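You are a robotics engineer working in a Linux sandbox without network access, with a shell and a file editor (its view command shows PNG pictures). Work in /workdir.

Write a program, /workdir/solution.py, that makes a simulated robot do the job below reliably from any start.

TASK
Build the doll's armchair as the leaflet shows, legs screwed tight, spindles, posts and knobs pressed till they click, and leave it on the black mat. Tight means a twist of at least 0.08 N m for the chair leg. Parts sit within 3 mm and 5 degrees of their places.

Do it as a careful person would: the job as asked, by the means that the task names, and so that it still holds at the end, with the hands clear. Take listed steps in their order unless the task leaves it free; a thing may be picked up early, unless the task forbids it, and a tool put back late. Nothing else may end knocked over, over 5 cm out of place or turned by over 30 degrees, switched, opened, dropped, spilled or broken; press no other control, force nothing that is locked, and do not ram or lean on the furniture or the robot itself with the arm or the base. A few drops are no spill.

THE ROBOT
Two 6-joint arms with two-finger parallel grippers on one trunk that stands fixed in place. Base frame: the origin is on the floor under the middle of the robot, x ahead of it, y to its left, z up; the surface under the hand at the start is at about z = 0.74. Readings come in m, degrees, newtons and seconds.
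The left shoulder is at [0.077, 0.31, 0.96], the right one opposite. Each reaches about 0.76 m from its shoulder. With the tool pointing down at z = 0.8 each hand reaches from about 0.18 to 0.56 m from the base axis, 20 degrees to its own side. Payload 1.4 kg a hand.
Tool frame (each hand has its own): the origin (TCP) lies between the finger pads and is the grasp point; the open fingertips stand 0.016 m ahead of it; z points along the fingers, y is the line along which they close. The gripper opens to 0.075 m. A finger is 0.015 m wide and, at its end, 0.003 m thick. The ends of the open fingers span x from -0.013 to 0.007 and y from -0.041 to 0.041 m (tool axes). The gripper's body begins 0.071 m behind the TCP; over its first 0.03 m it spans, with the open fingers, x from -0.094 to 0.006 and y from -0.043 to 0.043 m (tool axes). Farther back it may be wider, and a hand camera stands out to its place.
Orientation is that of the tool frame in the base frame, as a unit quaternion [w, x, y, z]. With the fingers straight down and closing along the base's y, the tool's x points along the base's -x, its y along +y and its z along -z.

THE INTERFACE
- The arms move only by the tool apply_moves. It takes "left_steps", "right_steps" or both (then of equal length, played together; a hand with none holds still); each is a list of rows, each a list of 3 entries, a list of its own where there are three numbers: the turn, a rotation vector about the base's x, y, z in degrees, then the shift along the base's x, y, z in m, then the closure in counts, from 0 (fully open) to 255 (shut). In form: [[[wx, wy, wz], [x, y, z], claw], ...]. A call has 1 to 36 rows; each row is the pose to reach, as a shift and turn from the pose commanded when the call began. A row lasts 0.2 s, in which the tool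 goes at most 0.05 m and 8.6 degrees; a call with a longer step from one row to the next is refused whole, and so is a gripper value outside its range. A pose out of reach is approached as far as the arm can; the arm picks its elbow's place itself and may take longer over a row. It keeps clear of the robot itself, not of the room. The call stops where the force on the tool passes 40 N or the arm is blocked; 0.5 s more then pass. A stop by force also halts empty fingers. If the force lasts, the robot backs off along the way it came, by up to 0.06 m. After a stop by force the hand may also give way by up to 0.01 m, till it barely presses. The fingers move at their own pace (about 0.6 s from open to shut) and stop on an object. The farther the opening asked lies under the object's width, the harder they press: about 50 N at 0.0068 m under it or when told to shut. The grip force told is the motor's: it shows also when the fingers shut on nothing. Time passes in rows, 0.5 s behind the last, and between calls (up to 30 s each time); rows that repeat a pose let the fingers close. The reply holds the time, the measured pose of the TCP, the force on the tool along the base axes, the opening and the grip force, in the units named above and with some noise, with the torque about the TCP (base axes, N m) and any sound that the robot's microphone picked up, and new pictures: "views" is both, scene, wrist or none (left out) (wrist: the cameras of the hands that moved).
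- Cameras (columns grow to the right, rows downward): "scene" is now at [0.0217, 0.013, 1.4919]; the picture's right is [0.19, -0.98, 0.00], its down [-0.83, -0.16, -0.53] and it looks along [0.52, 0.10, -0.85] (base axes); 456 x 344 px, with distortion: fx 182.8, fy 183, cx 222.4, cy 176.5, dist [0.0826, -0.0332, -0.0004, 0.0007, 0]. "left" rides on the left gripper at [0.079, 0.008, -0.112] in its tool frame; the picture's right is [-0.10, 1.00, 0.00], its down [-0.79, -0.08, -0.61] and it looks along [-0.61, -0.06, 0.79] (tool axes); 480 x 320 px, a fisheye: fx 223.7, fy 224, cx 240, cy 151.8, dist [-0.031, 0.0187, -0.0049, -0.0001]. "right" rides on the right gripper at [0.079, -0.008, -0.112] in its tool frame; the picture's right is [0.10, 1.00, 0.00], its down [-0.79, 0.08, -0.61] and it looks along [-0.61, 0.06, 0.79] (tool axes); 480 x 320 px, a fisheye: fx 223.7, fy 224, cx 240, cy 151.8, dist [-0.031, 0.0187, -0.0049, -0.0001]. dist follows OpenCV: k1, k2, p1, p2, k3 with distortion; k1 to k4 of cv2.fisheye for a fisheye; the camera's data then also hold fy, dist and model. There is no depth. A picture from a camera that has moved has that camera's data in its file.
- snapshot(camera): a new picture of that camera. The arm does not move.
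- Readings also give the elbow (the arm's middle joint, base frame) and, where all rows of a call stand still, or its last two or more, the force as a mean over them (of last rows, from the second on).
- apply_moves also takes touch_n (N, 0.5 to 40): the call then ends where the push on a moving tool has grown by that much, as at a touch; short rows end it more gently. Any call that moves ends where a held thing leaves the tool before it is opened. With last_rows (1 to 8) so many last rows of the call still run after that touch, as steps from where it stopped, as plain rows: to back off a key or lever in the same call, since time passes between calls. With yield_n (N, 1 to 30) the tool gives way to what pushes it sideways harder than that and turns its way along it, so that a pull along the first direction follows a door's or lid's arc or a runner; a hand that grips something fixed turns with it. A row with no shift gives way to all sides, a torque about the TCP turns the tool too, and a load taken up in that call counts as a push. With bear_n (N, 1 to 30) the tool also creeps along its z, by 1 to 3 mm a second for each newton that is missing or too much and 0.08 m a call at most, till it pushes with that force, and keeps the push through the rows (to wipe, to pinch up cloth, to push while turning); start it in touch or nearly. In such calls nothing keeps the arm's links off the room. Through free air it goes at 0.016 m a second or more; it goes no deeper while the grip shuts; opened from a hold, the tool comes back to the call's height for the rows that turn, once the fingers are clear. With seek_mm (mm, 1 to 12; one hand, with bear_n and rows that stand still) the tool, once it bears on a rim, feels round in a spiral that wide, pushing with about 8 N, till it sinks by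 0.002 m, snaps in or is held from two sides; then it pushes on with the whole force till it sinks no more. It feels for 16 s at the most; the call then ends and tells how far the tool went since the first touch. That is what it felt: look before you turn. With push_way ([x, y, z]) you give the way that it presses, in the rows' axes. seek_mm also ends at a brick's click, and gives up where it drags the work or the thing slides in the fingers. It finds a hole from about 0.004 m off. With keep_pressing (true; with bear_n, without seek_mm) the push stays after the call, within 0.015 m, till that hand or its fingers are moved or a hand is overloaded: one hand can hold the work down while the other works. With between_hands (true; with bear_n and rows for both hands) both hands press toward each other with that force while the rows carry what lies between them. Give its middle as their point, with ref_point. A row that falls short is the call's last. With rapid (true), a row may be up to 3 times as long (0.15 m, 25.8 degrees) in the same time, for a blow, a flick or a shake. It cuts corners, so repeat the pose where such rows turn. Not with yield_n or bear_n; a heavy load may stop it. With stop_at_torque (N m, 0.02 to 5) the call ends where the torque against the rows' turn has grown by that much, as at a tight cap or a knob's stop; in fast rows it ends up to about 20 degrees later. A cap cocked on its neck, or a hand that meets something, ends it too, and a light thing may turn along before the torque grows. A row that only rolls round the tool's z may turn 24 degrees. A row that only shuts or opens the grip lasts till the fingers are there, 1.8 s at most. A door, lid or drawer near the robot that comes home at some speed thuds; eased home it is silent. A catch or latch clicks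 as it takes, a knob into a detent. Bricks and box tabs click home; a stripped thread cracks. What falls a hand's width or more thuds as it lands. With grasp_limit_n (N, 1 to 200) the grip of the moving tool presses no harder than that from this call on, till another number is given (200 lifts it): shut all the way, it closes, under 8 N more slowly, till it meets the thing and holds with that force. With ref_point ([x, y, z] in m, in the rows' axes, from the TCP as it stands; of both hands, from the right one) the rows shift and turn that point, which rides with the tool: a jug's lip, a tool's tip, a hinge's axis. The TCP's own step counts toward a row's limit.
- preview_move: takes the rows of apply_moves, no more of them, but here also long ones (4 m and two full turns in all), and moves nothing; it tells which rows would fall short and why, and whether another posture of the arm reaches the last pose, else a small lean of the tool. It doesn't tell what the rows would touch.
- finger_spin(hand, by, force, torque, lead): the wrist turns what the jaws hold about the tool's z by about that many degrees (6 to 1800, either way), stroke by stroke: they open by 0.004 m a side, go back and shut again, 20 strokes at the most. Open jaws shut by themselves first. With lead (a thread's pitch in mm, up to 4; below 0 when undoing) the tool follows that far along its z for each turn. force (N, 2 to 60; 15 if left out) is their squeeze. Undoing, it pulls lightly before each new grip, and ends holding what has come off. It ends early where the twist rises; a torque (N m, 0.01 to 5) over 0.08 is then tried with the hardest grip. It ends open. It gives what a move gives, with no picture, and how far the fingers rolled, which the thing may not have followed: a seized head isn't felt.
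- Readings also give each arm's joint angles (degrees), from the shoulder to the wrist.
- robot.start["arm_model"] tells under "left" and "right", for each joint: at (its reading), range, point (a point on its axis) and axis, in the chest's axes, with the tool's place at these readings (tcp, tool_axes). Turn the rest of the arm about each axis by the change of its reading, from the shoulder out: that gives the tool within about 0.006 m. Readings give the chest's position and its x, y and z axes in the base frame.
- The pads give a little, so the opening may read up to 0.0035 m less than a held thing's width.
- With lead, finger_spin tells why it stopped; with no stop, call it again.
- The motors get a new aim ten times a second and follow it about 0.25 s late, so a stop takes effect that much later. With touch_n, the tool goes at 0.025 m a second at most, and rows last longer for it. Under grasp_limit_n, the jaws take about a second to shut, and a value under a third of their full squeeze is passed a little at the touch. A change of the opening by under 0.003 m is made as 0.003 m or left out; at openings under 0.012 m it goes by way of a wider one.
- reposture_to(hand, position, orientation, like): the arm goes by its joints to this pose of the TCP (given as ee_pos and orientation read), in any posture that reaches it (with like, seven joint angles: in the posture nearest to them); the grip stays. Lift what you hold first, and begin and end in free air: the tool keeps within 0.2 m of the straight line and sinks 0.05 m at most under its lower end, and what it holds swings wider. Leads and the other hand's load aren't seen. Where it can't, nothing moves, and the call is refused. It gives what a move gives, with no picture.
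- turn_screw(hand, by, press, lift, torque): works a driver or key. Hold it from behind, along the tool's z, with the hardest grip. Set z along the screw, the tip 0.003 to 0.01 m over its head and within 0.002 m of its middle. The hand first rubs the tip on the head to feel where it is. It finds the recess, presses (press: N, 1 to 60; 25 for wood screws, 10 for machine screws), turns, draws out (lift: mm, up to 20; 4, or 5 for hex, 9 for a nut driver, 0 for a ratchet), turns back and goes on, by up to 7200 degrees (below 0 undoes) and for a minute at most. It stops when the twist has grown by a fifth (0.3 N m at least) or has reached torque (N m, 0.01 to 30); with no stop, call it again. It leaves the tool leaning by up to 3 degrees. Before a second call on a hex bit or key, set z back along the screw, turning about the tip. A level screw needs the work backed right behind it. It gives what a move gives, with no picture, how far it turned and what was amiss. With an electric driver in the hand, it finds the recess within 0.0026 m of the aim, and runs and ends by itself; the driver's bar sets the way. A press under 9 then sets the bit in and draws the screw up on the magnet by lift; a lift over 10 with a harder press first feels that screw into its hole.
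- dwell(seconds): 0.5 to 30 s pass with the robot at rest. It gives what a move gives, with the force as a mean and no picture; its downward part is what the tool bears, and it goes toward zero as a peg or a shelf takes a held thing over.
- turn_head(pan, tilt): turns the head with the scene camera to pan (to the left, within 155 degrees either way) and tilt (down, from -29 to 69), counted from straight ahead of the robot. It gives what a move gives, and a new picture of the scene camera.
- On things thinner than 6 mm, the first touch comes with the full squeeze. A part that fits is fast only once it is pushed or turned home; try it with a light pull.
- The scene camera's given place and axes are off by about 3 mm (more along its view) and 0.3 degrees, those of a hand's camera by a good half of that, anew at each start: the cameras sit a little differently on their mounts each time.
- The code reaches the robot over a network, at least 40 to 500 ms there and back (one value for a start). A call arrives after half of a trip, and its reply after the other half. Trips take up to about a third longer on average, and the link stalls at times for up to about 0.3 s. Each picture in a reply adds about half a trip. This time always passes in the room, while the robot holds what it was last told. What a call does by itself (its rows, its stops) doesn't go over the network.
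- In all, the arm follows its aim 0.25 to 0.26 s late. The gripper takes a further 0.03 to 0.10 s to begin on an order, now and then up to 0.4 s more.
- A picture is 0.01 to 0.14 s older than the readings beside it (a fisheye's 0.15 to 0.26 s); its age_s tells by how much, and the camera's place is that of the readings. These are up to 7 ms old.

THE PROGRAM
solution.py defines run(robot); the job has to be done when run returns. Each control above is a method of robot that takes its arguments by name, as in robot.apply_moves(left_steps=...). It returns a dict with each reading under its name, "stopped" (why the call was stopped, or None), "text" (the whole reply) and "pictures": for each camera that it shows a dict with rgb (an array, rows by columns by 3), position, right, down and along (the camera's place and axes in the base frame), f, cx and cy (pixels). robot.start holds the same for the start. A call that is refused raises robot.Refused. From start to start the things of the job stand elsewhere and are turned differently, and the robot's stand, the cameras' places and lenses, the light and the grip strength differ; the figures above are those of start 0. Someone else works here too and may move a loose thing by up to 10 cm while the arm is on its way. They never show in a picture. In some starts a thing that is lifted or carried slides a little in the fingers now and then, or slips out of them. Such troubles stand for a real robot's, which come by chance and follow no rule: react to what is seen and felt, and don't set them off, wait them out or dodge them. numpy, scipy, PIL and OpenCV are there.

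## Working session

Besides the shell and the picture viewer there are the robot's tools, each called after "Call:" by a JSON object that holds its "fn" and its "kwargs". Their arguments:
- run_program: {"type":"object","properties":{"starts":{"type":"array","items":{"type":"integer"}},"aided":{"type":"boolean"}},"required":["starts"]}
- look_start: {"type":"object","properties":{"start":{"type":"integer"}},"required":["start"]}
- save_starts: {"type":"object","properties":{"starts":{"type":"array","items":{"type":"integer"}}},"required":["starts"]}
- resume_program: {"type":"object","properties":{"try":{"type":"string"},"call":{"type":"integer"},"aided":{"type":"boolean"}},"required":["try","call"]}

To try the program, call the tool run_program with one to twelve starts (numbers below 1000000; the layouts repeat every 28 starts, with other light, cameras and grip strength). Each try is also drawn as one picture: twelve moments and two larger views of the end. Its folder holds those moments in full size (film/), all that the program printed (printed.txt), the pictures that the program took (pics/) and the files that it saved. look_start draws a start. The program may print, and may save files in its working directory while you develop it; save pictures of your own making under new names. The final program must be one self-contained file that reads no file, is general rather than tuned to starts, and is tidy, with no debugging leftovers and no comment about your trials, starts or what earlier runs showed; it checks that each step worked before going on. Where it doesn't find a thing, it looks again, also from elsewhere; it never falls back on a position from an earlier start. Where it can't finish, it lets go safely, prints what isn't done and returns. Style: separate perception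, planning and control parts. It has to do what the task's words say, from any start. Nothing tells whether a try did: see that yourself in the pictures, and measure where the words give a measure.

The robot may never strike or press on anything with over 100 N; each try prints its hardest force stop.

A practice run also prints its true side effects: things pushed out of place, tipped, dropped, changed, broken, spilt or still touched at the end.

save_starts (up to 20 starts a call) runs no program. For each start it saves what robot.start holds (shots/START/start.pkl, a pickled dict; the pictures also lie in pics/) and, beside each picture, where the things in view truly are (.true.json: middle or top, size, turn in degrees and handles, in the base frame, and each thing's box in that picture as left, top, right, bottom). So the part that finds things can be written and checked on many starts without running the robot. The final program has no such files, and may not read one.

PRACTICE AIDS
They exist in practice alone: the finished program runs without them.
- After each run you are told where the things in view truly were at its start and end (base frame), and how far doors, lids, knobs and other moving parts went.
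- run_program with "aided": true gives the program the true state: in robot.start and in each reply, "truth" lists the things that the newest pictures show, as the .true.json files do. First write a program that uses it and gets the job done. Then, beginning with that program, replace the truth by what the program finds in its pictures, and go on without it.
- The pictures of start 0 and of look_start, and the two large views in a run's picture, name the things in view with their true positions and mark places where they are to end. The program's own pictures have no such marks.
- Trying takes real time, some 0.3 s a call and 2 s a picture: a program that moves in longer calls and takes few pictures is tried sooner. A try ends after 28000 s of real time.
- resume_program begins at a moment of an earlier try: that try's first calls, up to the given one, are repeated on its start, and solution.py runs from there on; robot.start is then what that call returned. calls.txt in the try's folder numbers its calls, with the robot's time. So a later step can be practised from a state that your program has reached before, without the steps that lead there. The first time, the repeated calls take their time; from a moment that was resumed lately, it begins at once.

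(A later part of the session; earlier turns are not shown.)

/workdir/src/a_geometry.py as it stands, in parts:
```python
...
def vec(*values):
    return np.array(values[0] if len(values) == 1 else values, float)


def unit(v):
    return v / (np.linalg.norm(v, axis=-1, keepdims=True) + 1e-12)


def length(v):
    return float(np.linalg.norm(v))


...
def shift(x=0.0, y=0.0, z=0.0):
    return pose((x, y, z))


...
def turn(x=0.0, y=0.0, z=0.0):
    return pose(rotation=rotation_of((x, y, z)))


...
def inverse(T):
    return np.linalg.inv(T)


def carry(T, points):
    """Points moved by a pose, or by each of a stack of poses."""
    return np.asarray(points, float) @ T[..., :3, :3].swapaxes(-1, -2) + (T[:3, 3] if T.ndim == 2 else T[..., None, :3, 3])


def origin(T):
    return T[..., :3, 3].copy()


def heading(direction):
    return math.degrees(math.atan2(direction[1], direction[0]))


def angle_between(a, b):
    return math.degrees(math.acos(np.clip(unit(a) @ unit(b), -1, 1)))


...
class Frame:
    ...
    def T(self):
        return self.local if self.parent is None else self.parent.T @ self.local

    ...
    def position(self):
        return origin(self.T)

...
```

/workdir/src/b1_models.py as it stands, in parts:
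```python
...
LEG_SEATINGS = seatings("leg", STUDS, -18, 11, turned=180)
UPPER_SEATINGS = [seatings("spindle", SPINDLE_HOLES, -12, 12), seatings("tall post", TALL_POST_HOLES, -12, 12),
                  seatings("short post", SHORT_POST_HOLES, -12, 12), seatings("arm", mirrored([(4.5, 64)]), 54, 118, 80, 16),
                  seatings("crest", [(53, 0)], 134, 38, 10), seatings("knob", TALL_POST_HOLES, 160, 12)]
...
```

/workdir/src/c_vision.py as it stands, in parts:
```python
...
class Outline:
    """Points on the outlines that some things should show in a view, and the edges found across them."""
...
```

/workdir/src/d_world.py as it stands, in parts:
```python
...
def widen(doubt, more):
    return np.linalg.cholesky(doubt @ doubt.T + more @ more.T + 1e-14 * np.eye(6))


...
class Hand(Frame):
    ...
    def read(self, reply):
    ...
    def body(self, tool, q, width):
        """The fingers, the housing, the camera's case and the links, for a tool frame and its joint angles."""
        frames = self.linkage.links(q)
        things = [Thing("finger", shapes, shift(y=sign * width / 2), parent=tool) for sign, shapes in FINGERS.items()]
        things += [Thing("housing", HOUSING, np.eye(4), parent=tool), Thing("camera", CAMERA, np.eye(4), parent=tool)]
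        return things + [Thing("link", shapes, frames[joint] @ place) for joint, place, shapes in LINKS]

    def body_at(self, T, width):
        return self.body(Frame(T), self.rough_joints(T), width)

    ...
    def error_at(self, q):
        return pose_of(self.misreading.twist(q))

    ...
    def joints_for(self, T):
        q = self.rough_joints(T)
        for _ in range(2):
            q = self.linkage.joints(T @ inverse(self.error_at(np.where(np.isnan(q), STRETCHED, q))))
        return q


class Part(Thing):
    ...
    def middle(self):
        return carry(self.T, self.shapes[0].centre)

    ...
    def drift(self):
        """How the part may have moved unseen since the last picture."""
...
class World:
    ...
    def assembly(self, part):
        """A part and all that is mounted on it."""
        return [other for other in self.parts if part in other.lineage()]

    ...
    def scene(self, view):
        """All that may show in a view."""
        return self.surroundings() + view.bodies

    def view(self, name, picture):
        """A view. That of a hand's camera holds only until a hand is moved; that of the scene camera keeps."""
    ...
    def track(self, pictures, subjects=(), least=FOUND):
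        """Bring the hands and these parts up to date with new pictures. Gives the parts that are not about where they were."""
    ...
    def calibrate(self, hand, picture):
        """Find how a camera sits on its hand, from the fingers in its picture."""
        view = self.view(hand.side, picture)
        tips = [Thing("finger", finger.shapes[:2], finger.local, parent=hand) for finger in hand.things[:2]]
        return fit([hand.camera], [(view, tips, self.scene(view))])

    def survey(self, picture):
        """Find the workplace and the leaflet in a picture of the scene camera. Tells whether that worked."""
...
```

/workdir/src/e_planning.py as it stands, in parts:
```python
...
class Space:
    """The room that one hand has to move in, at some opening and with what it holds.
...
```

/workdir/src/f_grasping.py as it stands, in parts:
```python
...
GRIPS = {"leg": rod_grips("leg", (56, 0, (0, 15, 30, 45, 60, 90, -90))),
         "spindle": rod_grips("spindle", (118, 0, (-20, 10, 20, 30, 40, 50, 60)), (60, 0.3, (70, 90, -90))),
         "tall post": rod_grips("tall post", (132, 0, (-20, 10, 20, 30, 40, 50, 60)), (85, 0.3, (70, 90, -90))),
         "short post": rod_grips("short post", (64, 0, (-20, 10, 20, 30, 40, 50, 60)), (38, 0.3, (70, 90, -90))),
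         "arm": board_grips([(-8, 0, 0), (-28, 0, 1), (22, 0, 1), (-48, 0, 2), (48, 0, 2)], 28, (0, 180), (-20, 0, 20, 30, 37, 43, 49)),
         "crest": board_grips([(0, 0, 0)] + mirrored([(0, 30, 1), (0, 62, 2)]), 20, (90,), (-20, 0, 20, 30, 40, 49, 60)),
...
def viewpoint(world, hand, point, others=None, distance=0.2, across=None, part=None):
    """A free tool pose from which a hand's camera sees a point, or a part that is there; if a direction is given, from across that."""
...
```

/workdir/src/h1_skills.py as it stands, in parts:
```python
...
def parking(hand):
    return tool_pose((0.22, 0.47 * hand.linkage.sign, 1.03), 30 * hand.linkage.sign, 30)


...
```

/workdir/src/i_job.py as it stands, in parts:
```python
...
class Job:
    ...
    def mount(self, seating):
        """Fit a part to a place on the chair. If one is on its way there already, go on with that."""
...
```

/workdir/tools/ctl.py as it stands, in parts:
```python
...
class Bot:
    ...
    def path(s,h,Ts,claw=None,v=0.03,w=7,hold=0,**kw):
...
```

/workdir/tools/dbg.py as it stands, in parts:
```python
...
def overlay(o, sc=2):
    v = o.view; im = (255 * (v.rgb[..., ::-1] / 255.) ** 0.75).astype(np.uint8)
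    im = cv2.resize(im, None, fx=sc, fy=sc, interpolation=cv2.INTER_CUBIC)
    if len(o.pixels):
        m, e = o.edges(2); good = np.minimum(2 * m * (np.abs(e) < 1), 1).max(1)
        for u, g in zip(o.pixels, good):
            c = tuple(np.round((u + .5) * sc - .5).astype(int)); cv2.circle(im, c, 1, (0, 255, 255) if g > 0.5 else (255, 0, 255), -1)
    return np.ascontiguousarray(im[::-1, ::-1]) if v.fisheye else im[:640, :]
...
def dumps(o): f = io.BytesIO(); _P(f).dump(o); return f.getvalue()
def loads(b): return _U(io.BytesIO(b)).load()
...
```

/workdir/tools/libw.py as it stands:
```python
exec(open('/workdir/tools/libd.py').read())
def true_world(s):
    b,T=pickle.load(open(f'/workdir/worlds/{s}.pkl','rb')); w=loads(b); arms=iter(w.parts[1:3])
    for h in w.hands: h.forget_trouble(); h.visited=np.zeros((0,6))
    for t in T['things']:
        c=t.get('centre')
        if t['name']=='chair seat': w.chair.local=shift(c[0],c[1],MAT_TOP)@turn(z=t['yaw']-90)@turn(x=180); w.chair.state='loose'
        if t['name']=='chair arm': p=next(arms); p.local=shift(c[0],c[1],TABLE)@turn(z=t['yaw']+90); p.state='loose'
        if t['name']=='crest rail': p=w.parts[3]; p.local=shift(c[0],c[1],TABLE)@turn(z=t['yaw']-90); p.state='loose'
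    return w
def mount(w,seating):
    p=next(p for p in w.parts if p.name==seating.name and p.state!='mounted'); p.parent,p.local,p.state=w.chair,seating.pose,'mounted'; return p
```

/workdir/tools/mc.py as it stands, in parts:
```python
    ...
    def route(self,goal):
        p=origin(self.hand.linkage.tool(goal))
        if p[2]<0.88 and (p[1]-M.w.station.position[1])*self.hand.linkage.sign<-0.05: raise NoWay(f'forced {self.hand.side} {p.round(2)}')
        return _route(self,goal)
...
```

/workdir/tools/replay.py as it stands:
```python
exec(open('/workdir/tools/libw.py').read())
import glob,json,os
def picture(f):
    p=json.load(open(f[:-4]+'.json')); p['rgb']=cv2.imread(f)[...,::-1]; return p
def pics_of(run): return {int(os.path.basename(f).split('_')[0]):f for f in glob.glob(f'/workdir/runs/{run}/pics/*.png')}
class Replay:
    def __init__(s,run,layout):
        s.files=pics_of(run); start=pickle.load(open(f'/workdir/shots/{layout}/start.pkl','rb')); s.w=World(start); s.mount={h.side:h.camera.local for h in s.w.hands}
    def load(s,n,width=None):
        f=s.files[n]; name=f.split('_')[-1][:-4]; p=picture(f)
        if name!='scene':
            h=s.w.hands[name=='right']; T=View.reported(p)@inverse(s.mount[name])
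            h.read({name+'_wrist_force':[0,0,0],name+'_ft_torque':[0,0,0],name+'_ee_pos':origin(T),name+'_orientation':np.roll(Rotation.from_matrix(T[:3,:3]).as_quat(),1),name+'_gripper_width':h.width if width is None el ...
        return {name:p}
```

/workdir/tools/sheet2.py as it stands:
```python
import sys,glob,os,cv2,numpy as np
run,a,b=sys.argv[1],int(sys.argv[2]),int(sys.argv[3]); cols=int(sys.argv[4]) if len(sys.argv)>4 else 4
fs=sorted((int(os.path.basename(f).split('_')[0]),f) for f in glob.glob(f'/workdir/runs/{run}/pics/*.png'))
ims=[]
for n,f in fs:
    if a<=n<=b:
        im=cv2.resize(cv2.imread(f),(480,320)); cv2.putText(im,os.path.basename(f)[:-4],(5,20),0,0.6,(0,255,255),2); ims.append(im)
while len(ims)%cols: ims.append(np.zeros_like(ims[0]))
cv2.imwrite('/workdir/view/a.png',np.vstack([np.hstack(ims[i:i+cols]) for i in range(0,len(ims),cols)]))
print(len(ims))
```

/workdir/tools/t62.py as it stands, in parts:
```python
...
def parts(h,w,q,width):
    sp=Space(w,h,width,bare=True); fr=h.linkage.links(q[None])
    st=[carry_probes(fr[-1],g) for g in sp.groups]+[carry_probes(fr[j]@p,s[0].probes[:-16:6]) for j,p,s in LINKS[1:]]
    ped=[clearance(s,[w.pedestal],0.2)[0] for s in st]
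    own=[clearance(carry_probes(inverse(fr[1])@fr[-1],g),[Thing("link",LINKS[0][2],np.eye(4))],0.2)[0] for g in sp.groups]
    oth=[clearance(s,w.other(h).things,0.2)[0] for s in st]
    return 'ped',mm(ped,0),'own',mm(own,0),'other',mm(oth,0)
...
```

```bash
cd /workdir; export OMP_NUM_THREADS=1; cat tools/t100.py; cat tools/libd.py | head -40; ls runs/024_start180/pics/*.png | xargs -n1 basename | sort -n | head -24 | tr '\n' ' '; ls shots | head -40 | tr '\n' ' '; sed -n 1,258p src/f_grasping.py
```

```text
exec(open('/workdir/tools/replay.py').read())
R=Replay('023_start176',8); w=R.w; L,Rt=w.hands
print(w.survey(R.load(4)['scene']))
for h,(a,b,c,d) in ((L,(7,9,12,14)),(Rt,(18,20,23,25))):
    w.calibrate(h,R.load(a,0.075)[h.side]); w.calibrate(h,R.load(b,0.025)[h.side])
    for n in (c,d): w.track(R.load(n))
ns=sorted(R.files)
for n in ns:
    if 30<n<120 and 'scene' not in R.files[n]: w.track(R.load(n))
for x in LEG_SEATINGS+sum(UPPER_SEATINGS[:4],[]): mount(w,x)
w.chair.state='loose'
def show(label,subj=()):
    print(label,*['%.2f/%d'%o.support() for o in OUT[0]],[ (p.name,p.middle.round(3)) for p in subj])
OUT=[None]; _m=World.match
def m(self,*a): OUT[0]=_m(self,*a); return OUT[0]
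World.match=m
best=[]
pics={**R.load(736,0.04),**R.load(737,0.04)}; views=[w.view(n,p) for n,p in pics.items()]
sc=[n for n in ns if 'scene' in R.files[n]]; print(sc)
for x in np.arange(.36,.43,.015):
  for y in np.arange(.05,.13,.015):
    for yaw in (-25,-15,-5,5,15):
        w.chair.local=shift(x,y,0.855)@turn(z=yaw); w.chair.doubt=w.chair.doubt_on_bench(tilt=.3,yaw=4,xy=.007,z=.001)
        o=fit([w.chair],[(v,w.assembly(w.chair),w.scene(v)) for v in views[1:]],3); best.append((share_found(o,w.assembly(w.chair)),w.chair.local))
s,w.chair.local=max(best,key=lambda b:b[0]); print(s,w.chair.position,heading(w.chair.T[:3,0])); w.chair.doubt=3*w.chair.drift()
w.track(pics,[w.chair]); show(736,[w.chair])
c=w.parts[3]; c.state='loose'; c.local=shift(.365,-.293,TABLE)@turn(z=-12-90); c.doubt=4*c.drift()
for n in (740,742): print(w.track(R.load(n,0.038),[c])); show(n,[c])
open('/tmp/w176.pkl','wb').write(dumps((w,R.mount)))
exec(open('/workdir/tools/lib.py').read())
_src=open('/workdir/tools/dbg.py').read()
exec(_src[:_src.index('STANDARD =')]); exec(_src[_src.index('def overlay'):_src.index('def checkpoint')])
def look(path): return loads(open(path,'rb').read())
def oldlook(f):
    w,pics,subj=look(f)
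    for p in w.parts:
        p.shapes=SHAPES[p.name]
        if not hasattr(p,'turned'): p.turned,p.tight=0,False
    for h in w.hands: h.things=h.body(h,h.q,h.width)
    return w,pics,subj
def crop(v,c,half=0.03,size=160):
    d=unit(c-v.position); ex=unit(np.cross(d,vec(0,0,1))); ey=np.cross(ex,d); g=np.linspace(-half,half,size)
    P=c+g[None,:,None]*ex-g[:,None,None]*ey
    im=cv2.remap(v.rgb,v.project(P).astype(np.float32),None,cv2.INTER_CUBIC)
    return np.ascontiguousarray((255*(np.clip(im[...,::-1],0,255)/255.)**0.7).astype(np.uint8))
def sheet(ims,n,path):
    ims=list(ims)+[0*ims[0]]*(-len(ims)%n); cv2.imwrite(path,np.vstack([np.hstack(ims[i:i+n]) for i in range(0,len(ims),n)]))
000_left.png 000_right.png 000_scene.png 004_scene.png 005_scene.png 007_left.png 009_left.png 012_left.png 015_left.png 019_right.png 021_right.png 024_right.png 026_right.png 029_scene.png 032_scene.png 033_left.png 036_scene.png 039_left.png 042_right.png 044_left.png 047_left.png 049_left.png 052_left.png 054_left.png 0 1 10 11 12 13 14 15 16 17 18 19 2 20 21 22 23 24 25 26 27 3 4 5 6 7 8 9 

# ======================================================================================
# Planning: how to hold each part, where to set it down for a new grip, and where to look from.
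# ======================================================================================

BACK_OFF = 0.048
LIFT = 0.035
FINGER_GAP = 0.009
RELEASE_GAP = 0.005
REGRIP_COST = 3.0
AWKWARD = 1.0
GOOD_ENOUGH = 0.25


class Grip(NamedTuple):
    """The tool's pose on a part. A grip that is not square to the part serves only to move it to a better place."""
    pose: np.ndarray
    width: float
    cost: float
    square: bool = True


class Site(NamedTuple):
    """Where a part is taken or left: its pose, how far it must rise to be free, and the fingers' gap to it."""
    pose: np.ndarray
    lift: float
    gap: float = FINGER_GAP
    cost: float = 0.0


class Move(NamedTuple):
    """One carry. The poses are the part's, turned about its axis to suit the grip."""
    hand: Hand
    grip: Grip
    source: Site
    target: Site
    last: bool


def grip_on(point, width, cost, lean, bearing=0, pad=(-2, 0, 4)):
    """The tool, leaning from a part's -z towards a bearing, with a point of its pads at a point of the part."""
    return Grip(tool_pose(millimetres(point), bearing, lean) @ pose(-millimetres(pad)), width / 1000, cost)


def rod_grips(name, *holds):
    """Grips round a turned part. A hold is a height, a cost and some leans; the steep leans are for a part that lies."""
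    shape, grips = SHAPES[name][0], []
    for height, cost, leans in holds:
        radius = 1000 * shape.radius_at(height / 1000)
        for lean in leans:
            pad = (-1, 0, 18 - radius if abs(lean) >= 60 else 4)
            grips.append(grip_on((0, 0, height), 2 * radius, cost + (abs(lean - 10) / 50) ** 2, lean, pad=pad))
    housing = Thing("housing", HOUSING, np.eye(4))
    return [grip for grip in grips if housing.clearance(carry(inverse(grip.pose), shape.probes[:, :3])).min() > 0.008]


def board_grips(points, width, bearings, leans):
    """Grips across a board, with the fingertips just above its underside."""
    return [grip_on((x, y, 2.5 + 16 * math.cos(math.radians(lean)) + 5 * math.sin(math.radians(abs(lean)))), width,
                    cost + (abs(lean - 10) / 50) ** 2, lean, bearing, pad=(0, 0, 0))
            for x, y, cost in points for lean in leans for bearing in bearings]


GRIPS = {"leg": rod_grips("leg", (56, 0, (0, 15, 30, 45, 60, 90, -90))),
         "spindle": rod_grips("spindle", (118, 0, (-20, 10, 20, 30, 40, 50, 60)), (60, 0.3, (70, 90, -90))),
         "tall post": rod_grips("tall post", (132, 0, (-20, 10, 20, 30, 40, 50, 60)), (85, 0.3, (70, 90, -90))),
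         "short post": rod_grips("short post", (64, 0, (-20, 10, 20, 30, 40, 50, 60)), (38, 0.3, (70, 90, -90))),
         "arm": board_grips([(-8, 0, 0), (-28, 0, 1), (22, 0, 1), (-48, 0, 2), (48, 0, 2)], 28, (0, 180), (-20, 0, 20, 30, 37, 43, 49)),
         "crest": board_grips([(0, 0, 0)] + mirrored([(0, 30, 1), (0, 62, 2)]), 20, (90,), (-20, 0, 20, 30, 40, 49, 60)),
         "knob": [grip_on((0, 0, 10.5), 19, ((abs(lean) - 50) / 50) ** 2, lean, pad=(-1, 0, 11 if abs(lean) <= 60 else 8.5))
                  for lean in (30, 45, 60, 75, 90, 105, 120, -60, -75, -90, -105)]}
SPINS = {name: turns(2, np.arange(0, 360, SYMMETRY[name] or 15)) for name in SHAPES}


def strain(hand, q):
    """How awkward a posture is; infinite if the arm cannot take it. Postures in which there has just been trouble count as awkward."""
    free = leeway(q)
    awkward = 3 / np.maximum(free, 1) + 0.15 * (q[..., 5] / 90) ** 2 + 0.3 * (q[..., 4] / 70) ** 2
    for shunned in hand.shunned:
        awkward += np.exp(-((q - shunned) ** 2).sum(-1) / 15 ** 2)
    for barred in hand.barred:
        awkward += 4 * np.exp(-((np.radians(q - barred) * JOINT_LEVERS) ** 2).sum(-1) / 0.25 ** 2)
    return np.where(free > 2, awkward, np.inf)


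def tightness(room):
    return np.where(room > 0.001, 0.004 / np.maximum(room, 0.001), np.inf)


def stations(tools, lift):
    """For tool poses at a site: those, the poses backed off along the fingers, and the lifted ones."""
    return np.array([tools, tools @ shift(z=-BACK_OFF / 2), tools @ shift(z=-BACK_OFF), shift(z=lift / 2) @ tools, shift(z=lift) @ tools])


def posture_cost(hand, q):
    """What the postures at the stations of a site cost. At the site itself, the joints need room for corrections."""
    return strain(hand, q).max(0) + (5 / leeway(q[0]).clip(1)) ** 2


def rough_cost(hand, tools, lift):
    """About what it costs to take or leave a part with these tool poses if nothing is in the way."""
    lowest = carry(tools, millimetres([(98, 0, -100), (-94, 0, -63), (0, 43, -63), (0, -43, -63), (0, 0, 14)]))[..., 2].min(-1)
    cost = np.full(len(tools), np.inf)
    on = lowest > TABLE
    cost[on] = posture_cost(hand, hand.rough_joints(stations(tools[on], lift)[::2])) + tightness(0.03)
    return cost


def best_hold(world, part, hand, grip, site):
    """The cost of holding a part like this at a site, and the site with the turn of the part and the gap that suit best."""
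    poses = site.pose @ SPINS[part.name]
    poses, best = poses[np.isfinite(rough_cost(hand, poses @ grip.pose, site.lift))], (np.inf, site)
    tools = stations(poses @ grip.pose, site.lift)
    rough = posture_cost(hand, hand.joints_for(tools)) + tightness(0.03) if len(poses) else []
    for gap, extra in ((site.gap, 0), (0.45 * site.gap, 1.0)):
        if len(poses) and best[0] > rough.min() + extra:
            space = Space(world, hand, grip.width + 2 * gap, world.assembly(part), others=[], bare=True)
            room = space.clearance_at(tools.reshape(-1, 4, 4)).reshape(tools.shape[:2]).min(0)
            cost = rough + extra + tightness(room) - tightness(0.03)
            best = min(best, (cost.min(), site._replace(pose=poses[cost.argmin()], gap=gap)), key=lambda hold: hold[0])
    return best


def resting_places(world, part):
    """Free places on the bench where a part may be set down, in all its turns: the handiest ones, and some near where it is."""
    shape, sites = part.shapes[0], []
    things = [thing for thing in world.surroundings() if thing not in (part, world.mat, world.bench, world.border)]
    spots = vec([(x, y, TABLE + 0.01) for x in np.arange(0.255, 0.6, 0.035) for y in np.arange(-0.42, 0.43, 0.035)])
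    off_mat = np.abs(carry(inverse(world.station.T), spots)[:, :2]).max(1) - MAT_SIDE / 2
    spots = spots[world.on_bench(spots, max(shape.radius + 0.02, 0.06)) & (np.abs(off_mat) > min(shape.radius, 0.02))]
    room = np.min([np.linalg.norm(spots[:, None, :2] - carry(thing.T, thing.probes[:, :3])[:, :2], axis=-1).min(1)
                   for thing in things], axis=0) - shape.radius
    costs = 0.02 / np.maximum(room + 0.03, 0.001) + np.abs(spots[:, 0] - 0.35) + np.abs(np.abs(spots[:, 1]) - 0.15)
    for i in np.union1d(np.argsort(costs)[:28], np.argsort(costs + 10 * np.linalg.norm(spots - part.middle, axis=1))[:8]):
        for rest in RESTS[part.name][:3 if part.name in ("leg", "knob") else 1]:
            for yaw in np.arange(0, 360, 360 if upright_turning(part, rest) else 30):
                sites.append(Site(shift(*spots[i, :2], world.floor_at(spots[i])) @ turn(z=yaw) @ rest, LIFT, cost=costs[i]))
    room = clearance(carry_probes(np.array([site.pose for site in sites]), part.probes), things)
    return [site for site, free in zip(sites, room) if free > 0.018]


def pinched_widths(part, tools):
    """For each of some tool poses, how far the jaws must be open to take a part between their pads."""
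    balls = carry_probes(inverse(tools) @ part.T, part.probes)
    return 2 * ((np.abs(balls[..., 1]) + balls[..., 3]) * (np.abs(balls[..., 0] + 0.004) < 0.013)).max(1)


def askew_grips(world, hand, part):
    """The freest grips from above on a part that lies hemmed in, whichever way it points."""
    size, along = np.ptp(part.probes[:, :3], axis=0).max(), part.T[:3, :3] @ part.lengthwise
    points = [part.middle + share * size * along for share in ((-0.25, 0, 0.25) if size > 0.05 else (0,))]
    attitudes = list(itertools.product(range(-150, 151, 10), (-30, -20, -10, 0, 5, 10, 15, 20, 25, 35, 45), (0, 5, -5, 10, -10)))
    tools = np.array([tool_pose(point, bearing, lean) @ turn(x=aslant) @ shift(-0.002)
                      for point in points for bearing, lean, aslant in attitudes])
    tips = millimetres(mirrored([(5, 18, 16), (-5, 18, 16)]))
    rise = world.floor_at(part.middle) + 0.002 - carry(tools, tips)[..., 2].min(1)
    tools[:, :3, 3] += tools[:, :3, 2] * (rise / tools[:, 2, 2])[:, None]
    widths = in_batches(lambda some: pinched_widths(part, some), tools)
    shallow = np.maximum(carry(inverse(tools), part.middle[None])[:, 0, 2] - 0.010, 0)
    risks = 10 * np.abs(tools[:, 2, 1]) + (shallow / 0.0015) ** 2
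    cost = np.where(widths < 0.048, rough_cost(hand, tools, LIFT) + risks, np.inf)
    order, total = np.argsort(cost)[:np.isfinite(cost).sum()], np.full(len(tools), np.inf)
    if not len(order):
        return []
    space = Space(world, hand, np.median(widths[order]) + FINGER_GAP, [part], others=[], bare=True)
    for some in batches(order):
        if cost[some[0]] + tightness(0.03) > np.sort(total)[3]:
            break
        total[some] = cost[some] + tightness(np.min([space.clearance_at(poses) for poses in stations(tools[some], LIFT)[::2]], axis=0))
    return [Grip(inverse(part.T) @ tools[i], widths[i], 4 + 2 * risks[i], False) for i in np.argsort(total)[:4] if np.isfinite(total[i])]


class Holds:
    """What it costs to hold a part in each way at some sites, the first being where it is. Guesses are made exact as needed."""

    def __init__(self, world, part):
        self.world, self.part, held = world, part, part.state == "held"
        self.options = [(part.parent, part.grip._replace(pose=inverse(part.local), cost=0))] if held else []
        self.options += [(hand, grip) for hand in world.hands for grip in GRIPS[part.name]]
        if part.state == "loose":
            self.options += [(hand, grip) for hand in world.hands for grip in askew_grips(world, hand, part)]
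        self.sites, self.costs, self.exact = [], np.zeros((len(self.options), 0)), {}
        self.add([Site(part.T, LIFT)])
        if held:
            self.costs[0, 0], self.costs[1:, 0], self.exact[0, 0] = -1, np.inf, self.sites[0]

    def add(self, sites):
        """Take up more sites. Gives their numbers."""
        poses = np.array([site.pose for site in sites])[:, None] @ SPINS[self.part.name]
        guesses = [rough_cost(hand, (poses @ grip.pose).reshape(-1, 4, 4), sites[0].lift).reshape(len(sites), -1).min(1)
                   + grip.cost / 2 + GOOD_ENOUGH for hand, grip in self.options]
        self.sites, self.costs = self.sites + sites, np.hstack([self.costs, guesses])
        return np.arange(len(self.sites))[-len(sites):]

    def are_exact(self, *entries):
        """Whether the costs of these pairs of option and site are exact. If not, one more of them is made so."""
        for option, site in entries:
            if (option, site) not in self.exact:
                cost, self.exact[option, site] = best_hold(self.world, self.part, *self.options[option], self.sites[site])
                self.costs[option, site] = cost + self.options[option][1].cost / 2
                return False
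        return True

    def move(self, option, site, last):
        return Move(*self.options[option], self.exact[option, 0], self.exact[option, site], last)

    def direct(self, *sites):
        """The least cost of keeping one grip at these sites, and that option."""
        while True:
            total = self.costs[:, sites].sum(1)
            if not np.isfinite(total.min()) or self.are_exact(*[(total.argmin(), site) for site in sites]):
                return total.min(), total.argmin()

    def detour(self, places, target=None, limit=np.inf):
        """The best carry to a place from which a new grip leads on, to a target if one is given; None if that costs over a limit."""
        distances = [length(origin(place.pose) - self.part.position) for place in places]
        risks = np.outer([1 if grip.square else 20 for _, grip in self.options], distances)
        extra, places = vec([place.cost for place in places]), self.add(places)
        while True:
            there = self.costs[:, :1] + self.costs[:, places] + risks
            onward = self.costs[:, places] + (0 if target is None else self.costs[:, [target]])
            total = there.min(0) + np.minimum(onward.min(0), 30 + extra) + extra
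            best = total.argmin()
            first, second = there[:, best].argmin(), onward[:, best].argmin()
            if total[best] >= limit:
                return None
            if self.are_exact((first, 0), *[(second, target)] * (target is not None), (first, places[best]), (second, places[best])):
                return self.move(first, places[best], False)


def plan_carry(world, part, target):
    """The first carry on the best way to a site: straight there, or by a place for a new grip. A held part keeps its grip."""
    holds = Holds(world, part)
    target = holds.add([target])[0]
    holds.costs[[not grip.square for _, grip in holds.options], target] = np.inf
    cost, option = holds.direct(0, target)
    if cost > REGRIP_COST + 2 and np.isfinite(holds.direct(target)[0]):
        if move := holds.detour(resting_places(world, part), target, cost - REGRIP_COST):
            return move
    if np.isfinite(cost):
        return holds.move(option, target, True)
    if part.state == "held":
        return Move(part.parent, part.grip, Site(part.T, LIFT), Site(part.taken_from, LIFT), False)
    raise Stuck(f"no way to bring the {part.name} to its place", part)


def plan_clearing(world, part):
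    """A carry to a better place for a loose part that the built chair would make hard to get at; None if that is of no use."""
    holds, later = Holds(world, part), world.foreseen()
    if part.state != "held" and not Holds(later, part).direct(0)[0] > holds.direct(0)[0] + 1.5:
        return None
    later.parts += [other for other in world.parts if other not in later.parts]
    move = holds.detour([place for place in resting_places(later, part) if length(origin(place.pose) - world.station.position) > 0.22])
    ends = np.outer((-0.05, 0.05), part.lengthwise)
    return move if move and np.abs(carry(move.target.pose, ends) - carry(part.T, ends)).max() > 0.015 else None
```

```bash
cd /workdir; export OMP_NUM_THREADS=1; cat > tools/t110.py <<'E'
exec(open('/workdir/tools/replay.py').read())
R=Replay('024_start180',12); w=R.w; L,Rt=w.hands
print(w.survey(R.load(4)['scene']))
for h,(a,b,c,d) in ((L,(7,9,12,15)),(Rt,(19,21,24,26))):
    w.calibrate(h,R.load(a,0.075)[h.side]); w.calibrate(h,R.load(b,0.025)[h.side])
    for n in (c,d): w.track(R.load(n))
ns=sorted(R.files)
for n in ns:
    if 30<n<120 and 'scene' not in R.files[n]: w.track(R.load(n))
for x in LEG_SEATINGS+sum(UPPER_SEATINGS[:5],[]): mount(w,x)
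w.chair.state='loose'
w.chair.local=shift(.437,.138,0.855)@turn(z=-138+90); w.chair.doubt=3*w.chair.drift()
print([ (p.name,p.middle.round(3)) for p in w.parts if p.state=='mounted'][-4:])
print([ (n,R.files[n].split('_')[-1]) for n in ns if 780<n<880])
open('/tmp/w180.pkl','wb').write(dumps((w,R.mount)))
E
time python3 tools/t110.py; python3 tools/sheet2.py 024_start180 800 862 4
```

```text
True
[('tall post', array([0.52 , 0.141, 0.935])), ('tall post', array([0.425, 0.056, 0.935])), ('short post', array([0.461, 0.207, 0.884])), ('short post', array([0.366, 0.121, 0.884]))]
[(784, 'right.png'), (790, 'right.png'), (793, 'right.png'), (795, 'right.png'), (803, 'right.png'), (805, 'right.png'), (812, 'right.png'), (823, 'right.png'), (826, 'left.png'), (828, 'left.png'), (835, 'left.png'), (843, 'left.png'), (847, 'left.png'), (849, 'left.png'), (855, 'left.png'), (862, 'left.png'), (865, 'left.png'), (867, 'left.png'), (873, 'left.png'), (875, 'left.png')]
12
real	0m4.257s
user	0m3.777s
sys	0m0.189s
```

```bash
cd /workdir; export OMP_NUM_THREADS=1; cat > tools/t111.py <<'E'
exec(open('/workdir/tools/replay.py').read())
R=Replay('024_start180',12); R.w,R.mount=loads(open('/tmp/w180.pkl','rb').read()); w=R.w; L,Rt=w.hands
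print(w.chair.position, [ (p.name,p.state) for p in w.parts if p.state!='mounted'])
w.track(R.load(823,0.03),[w.chair])
for n in (826,828,835,843,847,849,855,862,865,867):
    m=w.track(R.load(n,0.037),[w.chair] if n in (855,862,865,867) else []); print(n,[p.name for p in m],w.chair.position.round(4),round(heading(w.chair.T[:3,0]),1), tw(L.error_at(L.q)))
k=w.parts[4]; R.load(873,0.0185)
seat=max(UPPER_SEATINGS[5],key=lambda s:origin(w.chair.T@s.pose)[0])
g=min(GRIPS['knob'],key=lambda g:angle_between((L.T@inverse(g.pose))[:3,2],vec(0,0,1))); print(tw(g.pose),angle_between((L.T@inverse(g.pose))[:3,2],vec(0,0,1)))
k.parent,k.local,k.state,L.held,k.grip=L,inverse(g.pose),'held',k,g; k.doubt=4*k.drift()
ims=[]
for n in (873,875,883,888,896,908):
    pics=R.load(n,0.0185); 
    pre=carry(inverse(w.chair.T@seat.pose),k.position)*1000
    if n==908: k.doubt=widen(k.doubt,3*k.drift())
    m=w.track(pics,[k,w.chair]); v=w.view('left',pics['left'])
    print(n,[p.name for p in m],'before',pre.round(1),'after',(carry(inverse(w.chair.T@seat.pose),k.position)*1000).round(1),'tilt',round(angle_between(k.T[:3,2],vec(0,0,1)),1),'chair',w.chair.position.round(4),round(heading(w.chair.T[:3,0]),1),'sight',((inverse(w.chair.T)[:3,:3])@unit(k.position-v.position)).round(2), 'inhand',tw(k.local@g.pose))
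    ims.append(overlay(Outline(v,w.assembly(w.chair)+[k],w.scene(v))))
    if n==873:
        open('/tmp/w180b.pkl','wb').write(dumps((w,R.mount)))
print(ims[0].shape)
cv2.imwrite('view/a.png',np.vstack([np.hstack([im[:im.shape[0]*5//9,:im.shape[1]*2//3] for im in ims[i:i+3]]) for i in (0,3)]))
E
time python3 tools/t111.py
```

```text
[0.437 0.138 0.855] [('seat', 'loose'), ('knob', 'unseen'), ('knob', 'unseen')]
826 [] [0.4337 0.1405 0.8561] -46.1 r[-1.18  1.71 -4.  ] t[2.4 0.7 1.1]
828 [] [0.4337 0.1405 0.8561] -46.1 r[-1.11  1.74 -3.8 ] t[ 2.4 -1.8  1. ]
835 [] [0.4337 0.1405 0.8561] -46.1 r[-0.    2.04 -3.93] t[ 2.9 -1.9 -0.3]
843 [] [0.4337 0.1405 0.8561] -46.1 r[ 0.44  1.88 -4.44] t[ 4.1 -3.1  0.6]
847 [] [0.4337 0.1405 0.8561] -46.1 r[-1.53  0.81 -3.84] t[ 0.1 -0.8 -0.9]
849 [] [0.4337 0.1405 0.8561] -46.1 r[-1.55  0.78 -3.86] t[ 0.1 -1.1 -0.4]
855 [] [0.4321 0.1346 0.8585] -46.1 r[-1.45  0.22 -3.69] t[-0.7 -2.1  0. ]
862 [] [0.4319 0.134  0.8587] -46.4 r[ 0.34  1.8  -4.1 ] t[ 3.1 -2.4 -0. ]
865 [] [0.4315 0.135  0.859 ] -46.2 r[-1.68  0.14 -3.76] t[-0.9 -2.4 -0.7]
867 [] [0.4314 0.1351 0.8593] -46.3 r[-1.57  0.17 -3.64] t[-1.6 -1.9 -1.4]
r[  0. 120.   0.] t[-10.    0.   15.1] 0.8465186473386905
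873 [] before [ 0.5  2.2 27.7] after [ 5.6  6.1 31.5] tilt 13.6 chair [0.4316 0.1353 0.8593] -45.3 sight [ 0.57  0.82 -0.02] inhand r[  2.22 -14.43  -1.66] t[-1.1 -0.   2.9]
875 [] before [-0.1  3.4 16.2] after [-0.5  2.1 14.9] tilt 0.9 chair [0.432  0.1354 0.8594] -45.6 sight [ 0.52  0.82 -0.24] inhand r[  2.3  -14.13  -2.08] t[-1.  -0.   2.7]
883 [] before [ 0.3  1.4 14.2] after [ 0.4  1.  14.3] tilt 0.2 chair [0.4325 0.1353 0.8592] -45.6 sight [ 0.53  0.81 -0.24] inhand r[  2.02 -13.54  -2.15] t[-1.  -0.   2.6]
888 [] before [ 1.2  0.3 12.9] after [-0.1  0.3 14.3] tilt 0.4 chair [0.4333 0.1349 0.8588] -45.8 sight [ 0.53  0.82 -0.23] inhand r[  1.8  -13.19  -2.25] t[-1.1  0.   2.5]
896 [] before [ 1.   1.5 14.1] after [ 0.5  1.2 14. ] tilt 3.7 chair [0.4341 0.1354 0.8589] -46.4 sight [ 0.53  0.82 -0.2 ] inhand r[  2.19 -14.94  -2.01] t[-1.  -0.   2.8]
908 [] before [-3.1 -3.6  2.8] after [-6.6 -5.5  3.1] tilt 1.3 chair [0.4363 0.137  0.8592] -48.0 sight [ 0.5   0.83 -0.26] inhand r[  2.51 -14.24  -2.5 ] t[-1.7 -0.   1.2]
(640, 960, 3)
real	0m2.737s
user	0m2.521s
sys	0m0.125s
```

View /workdir/view/a.png

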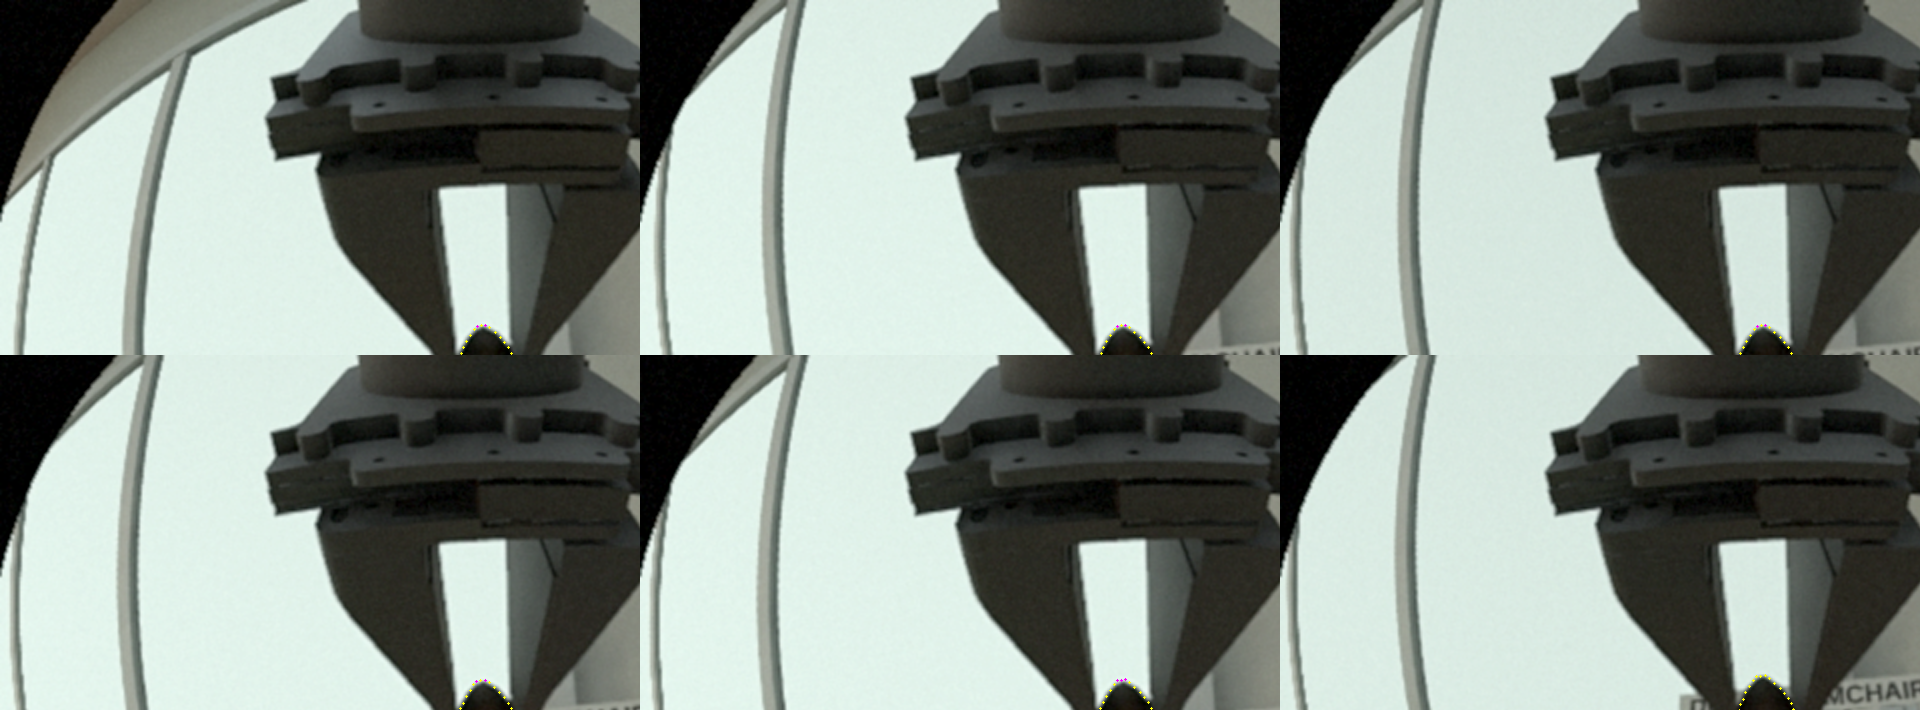

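```bash
cd /workdir; export OMP_NUM_THREADS=1; cat > tools/t112.py <<'E'
exec(open('/workdir/tools/replay.py').read())
import time
w,_=loads(open('/tmp/w180b.pkl','rb').read()); L,Rt=w.hands; k=w.parts[4]
seat=max(UPPER_SEATINGS[5],key=lambda s:origin(w.chair.T@s.pose)[0])
T=parking(Rt); Rt.q=Rt.joints_for(T); Rt.local=T; Rt.width=0.03; Rt.things=Rt.body(Rt,Rt.q,Rt.width)
home=w.chair.T@seat.pose; point=origin(home@shift(z=0.012))
tools=[shift(z=-d)@L.T for d in (0,0.026,0.032)]
bodies=[t for T in tools for t in L.body_at(T,L.width+0.01)]+L.things
for d in (0.2,0.26,0.3,0.36):
    t=time.time(); T=viewpoint(w,Rt,point,bodies,d,point-L.camera.position,k)
    if T is None: print(d,None,time.time()-t); continue
    c=origin(T@Rt.camera.local); 
    try: r=len(Space(w,Rt).route(Rt.joints_for(T)))
    except NoWay: r='noway'
    print(d,c.round(3),length(c-point),angle_between((point-c)*(1,1,0),(point-L.camera.position)*(1,1,0)),r,time.time()-t)
E
python3 tools/t112.py; grep -n "def in_sight" -A12 src/*.py; cat > tools/t113.py <<'E'
import glob,os,json,numpy as np
# count looks while a hand is high over the chair with no other-hand picture next to it
for d in sorted(glob.glob('/workdir/runs/02[34]_start*')):
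    fs=sorted((int(os.path.basename(f).split('_')[0]),os.path.basename(f).split('_')[1][:-5],f) for f in glob.glob(d+'/pics/*.json'))
    ns={n:(s,f) for n,s,f in fs}; out=''
    for n,s,f in fs:
        if n>1000: break
        if s=='scene': out+='S'; continue
        pair=(s=='left' and ns.get(n+1,('',))[0]=='right'); second=(s=='right' and ns.get(n-1,('',))[0]=='left')
        if second: continue
        out+='#' if pair else s[0]
    print(d[-12:],out[out.rfind('S',0,len(out)-60):][-125:])
E
python3 tools/t113.py
```

```text
0.2 None 0.39516639709472656
0.26 [ 0.218 -0.028  1.156] 0.364 19.96918201462151 1 0.21347761154174805
0.3 [ 0.172 -0.055  1.175] 0.42 19.969182014560026 1 0.20573830604553223
0.36 [ 0.192 -0.043  1.167] 0.396 19.969182014584238 1 0.1802530288696289
src/c_vision.py:104:def in_sight(eye, points, things):
src/c_vision.py-105-    """Which points an eye sees past some things."""
src/c_vision.py-106-    return cast(eye, unit(points - eye), things)[0] > np.linalg.norm(points - eye, axis=1)
src/c_vision.py-107-
src/c_vision.py-108-
src/c_vision.py-109-class Outline:
src/c_vision.py-110-    """Points on the outlines that some things should show in a view, and the edges found across them."""
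src/c_vision.py-111-
src/c_vision.py-112-    STEP = 0.5
src/c_vision.py-113-
src/c_vision.py-114-    def __init__(self, view, things, scene, pitch=4.0):
src/c_vision.py-115-        self.view, self.things = view, things
src/c_vision.py-116-        points, tangents, owners, creased = [np.zeros((0, 3))], [np.zeros((0, 3))], [np.zeros(0, int)], [np.zeros(0, bool)]
023_start156 Srr##rr##rr##rr##rr##rr##rr##lllllllllllllllll#####rrlr###lllllllllllllllrr##S
023_start165 lllllllllllll##llllllllllllllllllllllllllllllllllll##lllllllllllllllSlllSlSlSlSlSlllSlSlSlSlSll##ll##ll##ll##rr##ll##rr##llll
023_start168 Srr##rr##rr##rr##rr##rr##rr##lllllllrrrrrrrrr####llllll##ll##S
023_start169 Sll##rr##rr##ll##rr##ll##rr##llllll#lr###lllllllrrrrrr####ll#lrll##S
023_start170 Sll##rr##rr##rr##rr##rr##rr##llllll#####ll#####rr####ll##ll##S
023_start171 Srr##rr##rr##rr##rr##rr##rr##llllllllllllllllllllllrr####llllll##rrrrrr##S
023_start172 Srr###rr##rr##rr##rr##rr##rr##lllllllllllllllSlllllllllrrrrrr####llllrr##ll##S
023_start173 SrSrSrSrSrrrSrSrSrSrSlllSlSlSlSlSrr##rr##rr##rr##rr##rr##rr##
023_start174 SlSll##rr###rr##rr##rr##rr##rr##lllllllll#####rr####llllll##S
023_start175 Srr##rr##rr##rr##rr##rr##rr##llllll#####llllll#####rrrrrrllllllllll##S
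023_start176 Sll##rr###rr##rr##rr##rr##rr##ll#####ll#####rr################rrrr#SSSlllllllllllllllllllll
023_start177 Srr##rr##rr##rr###rr##rr##rr##llllll#####ll#####rrrrrrllllrrrrllllll##S
024_start178 Sll##rr##rr##rr##rr##rr##rr##ll#####ll#llllrr####llllllllll##ll##S
024_start179 Sll##rr##rr####ll##rr##rr##rr###lllllllllllllllllllllrr####ll##llllll##S
024_start180 Sll##ll##rr##ll##rr##ll##rr##llllll#####ll#####rrrrrrrrrrllllllllllllllllllSrllrrlrlrlllllllrrrrllrlrllrrrrrlrllrrrrl
024_start181 Sll##rr##rr##rr##rr##rr##rr##lllrrrrrrrrrrll#####rrrrll####llllll##ll##S
024_start182 Sll##rr##rr##rr##rr##rr##rr##llllll#####ll#####rrrrrrll##llllrr##S
024_start183 Srr##rr##rr##rr##rr##rr##rr##lllllllllllllllll#####rr####llll##ll##S
024_start184 Srr####rr##rr##rr##rr##rr##rr##llllll#####llllll#####rrrrrrllllll##lllllllllllll##S
024_start185 SrSrr###rr##rr##rr##rr##rr##rr##ll#####lllllllrr####ll##ll##S
024_start186 Sll##rr##rr##rr##rr##rr##rr##llllrrrrrrrll#####rr####ll##llllll##S
024_start193 Sll##ll##ll##ll##rr##ll##rr##llllllSlllllll#####ll#####rrrrll####llllll##llllll##S
024_start201 Srr##rr##rr##rr##rr##rr##rr##rrrrrrrrrrrll#####rrlr###ll##ll##S
024_start204 Sll##rr##rr##rr##rr##rr##rr##ll#####ll#####rrrrll####ll##ll####llS
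```

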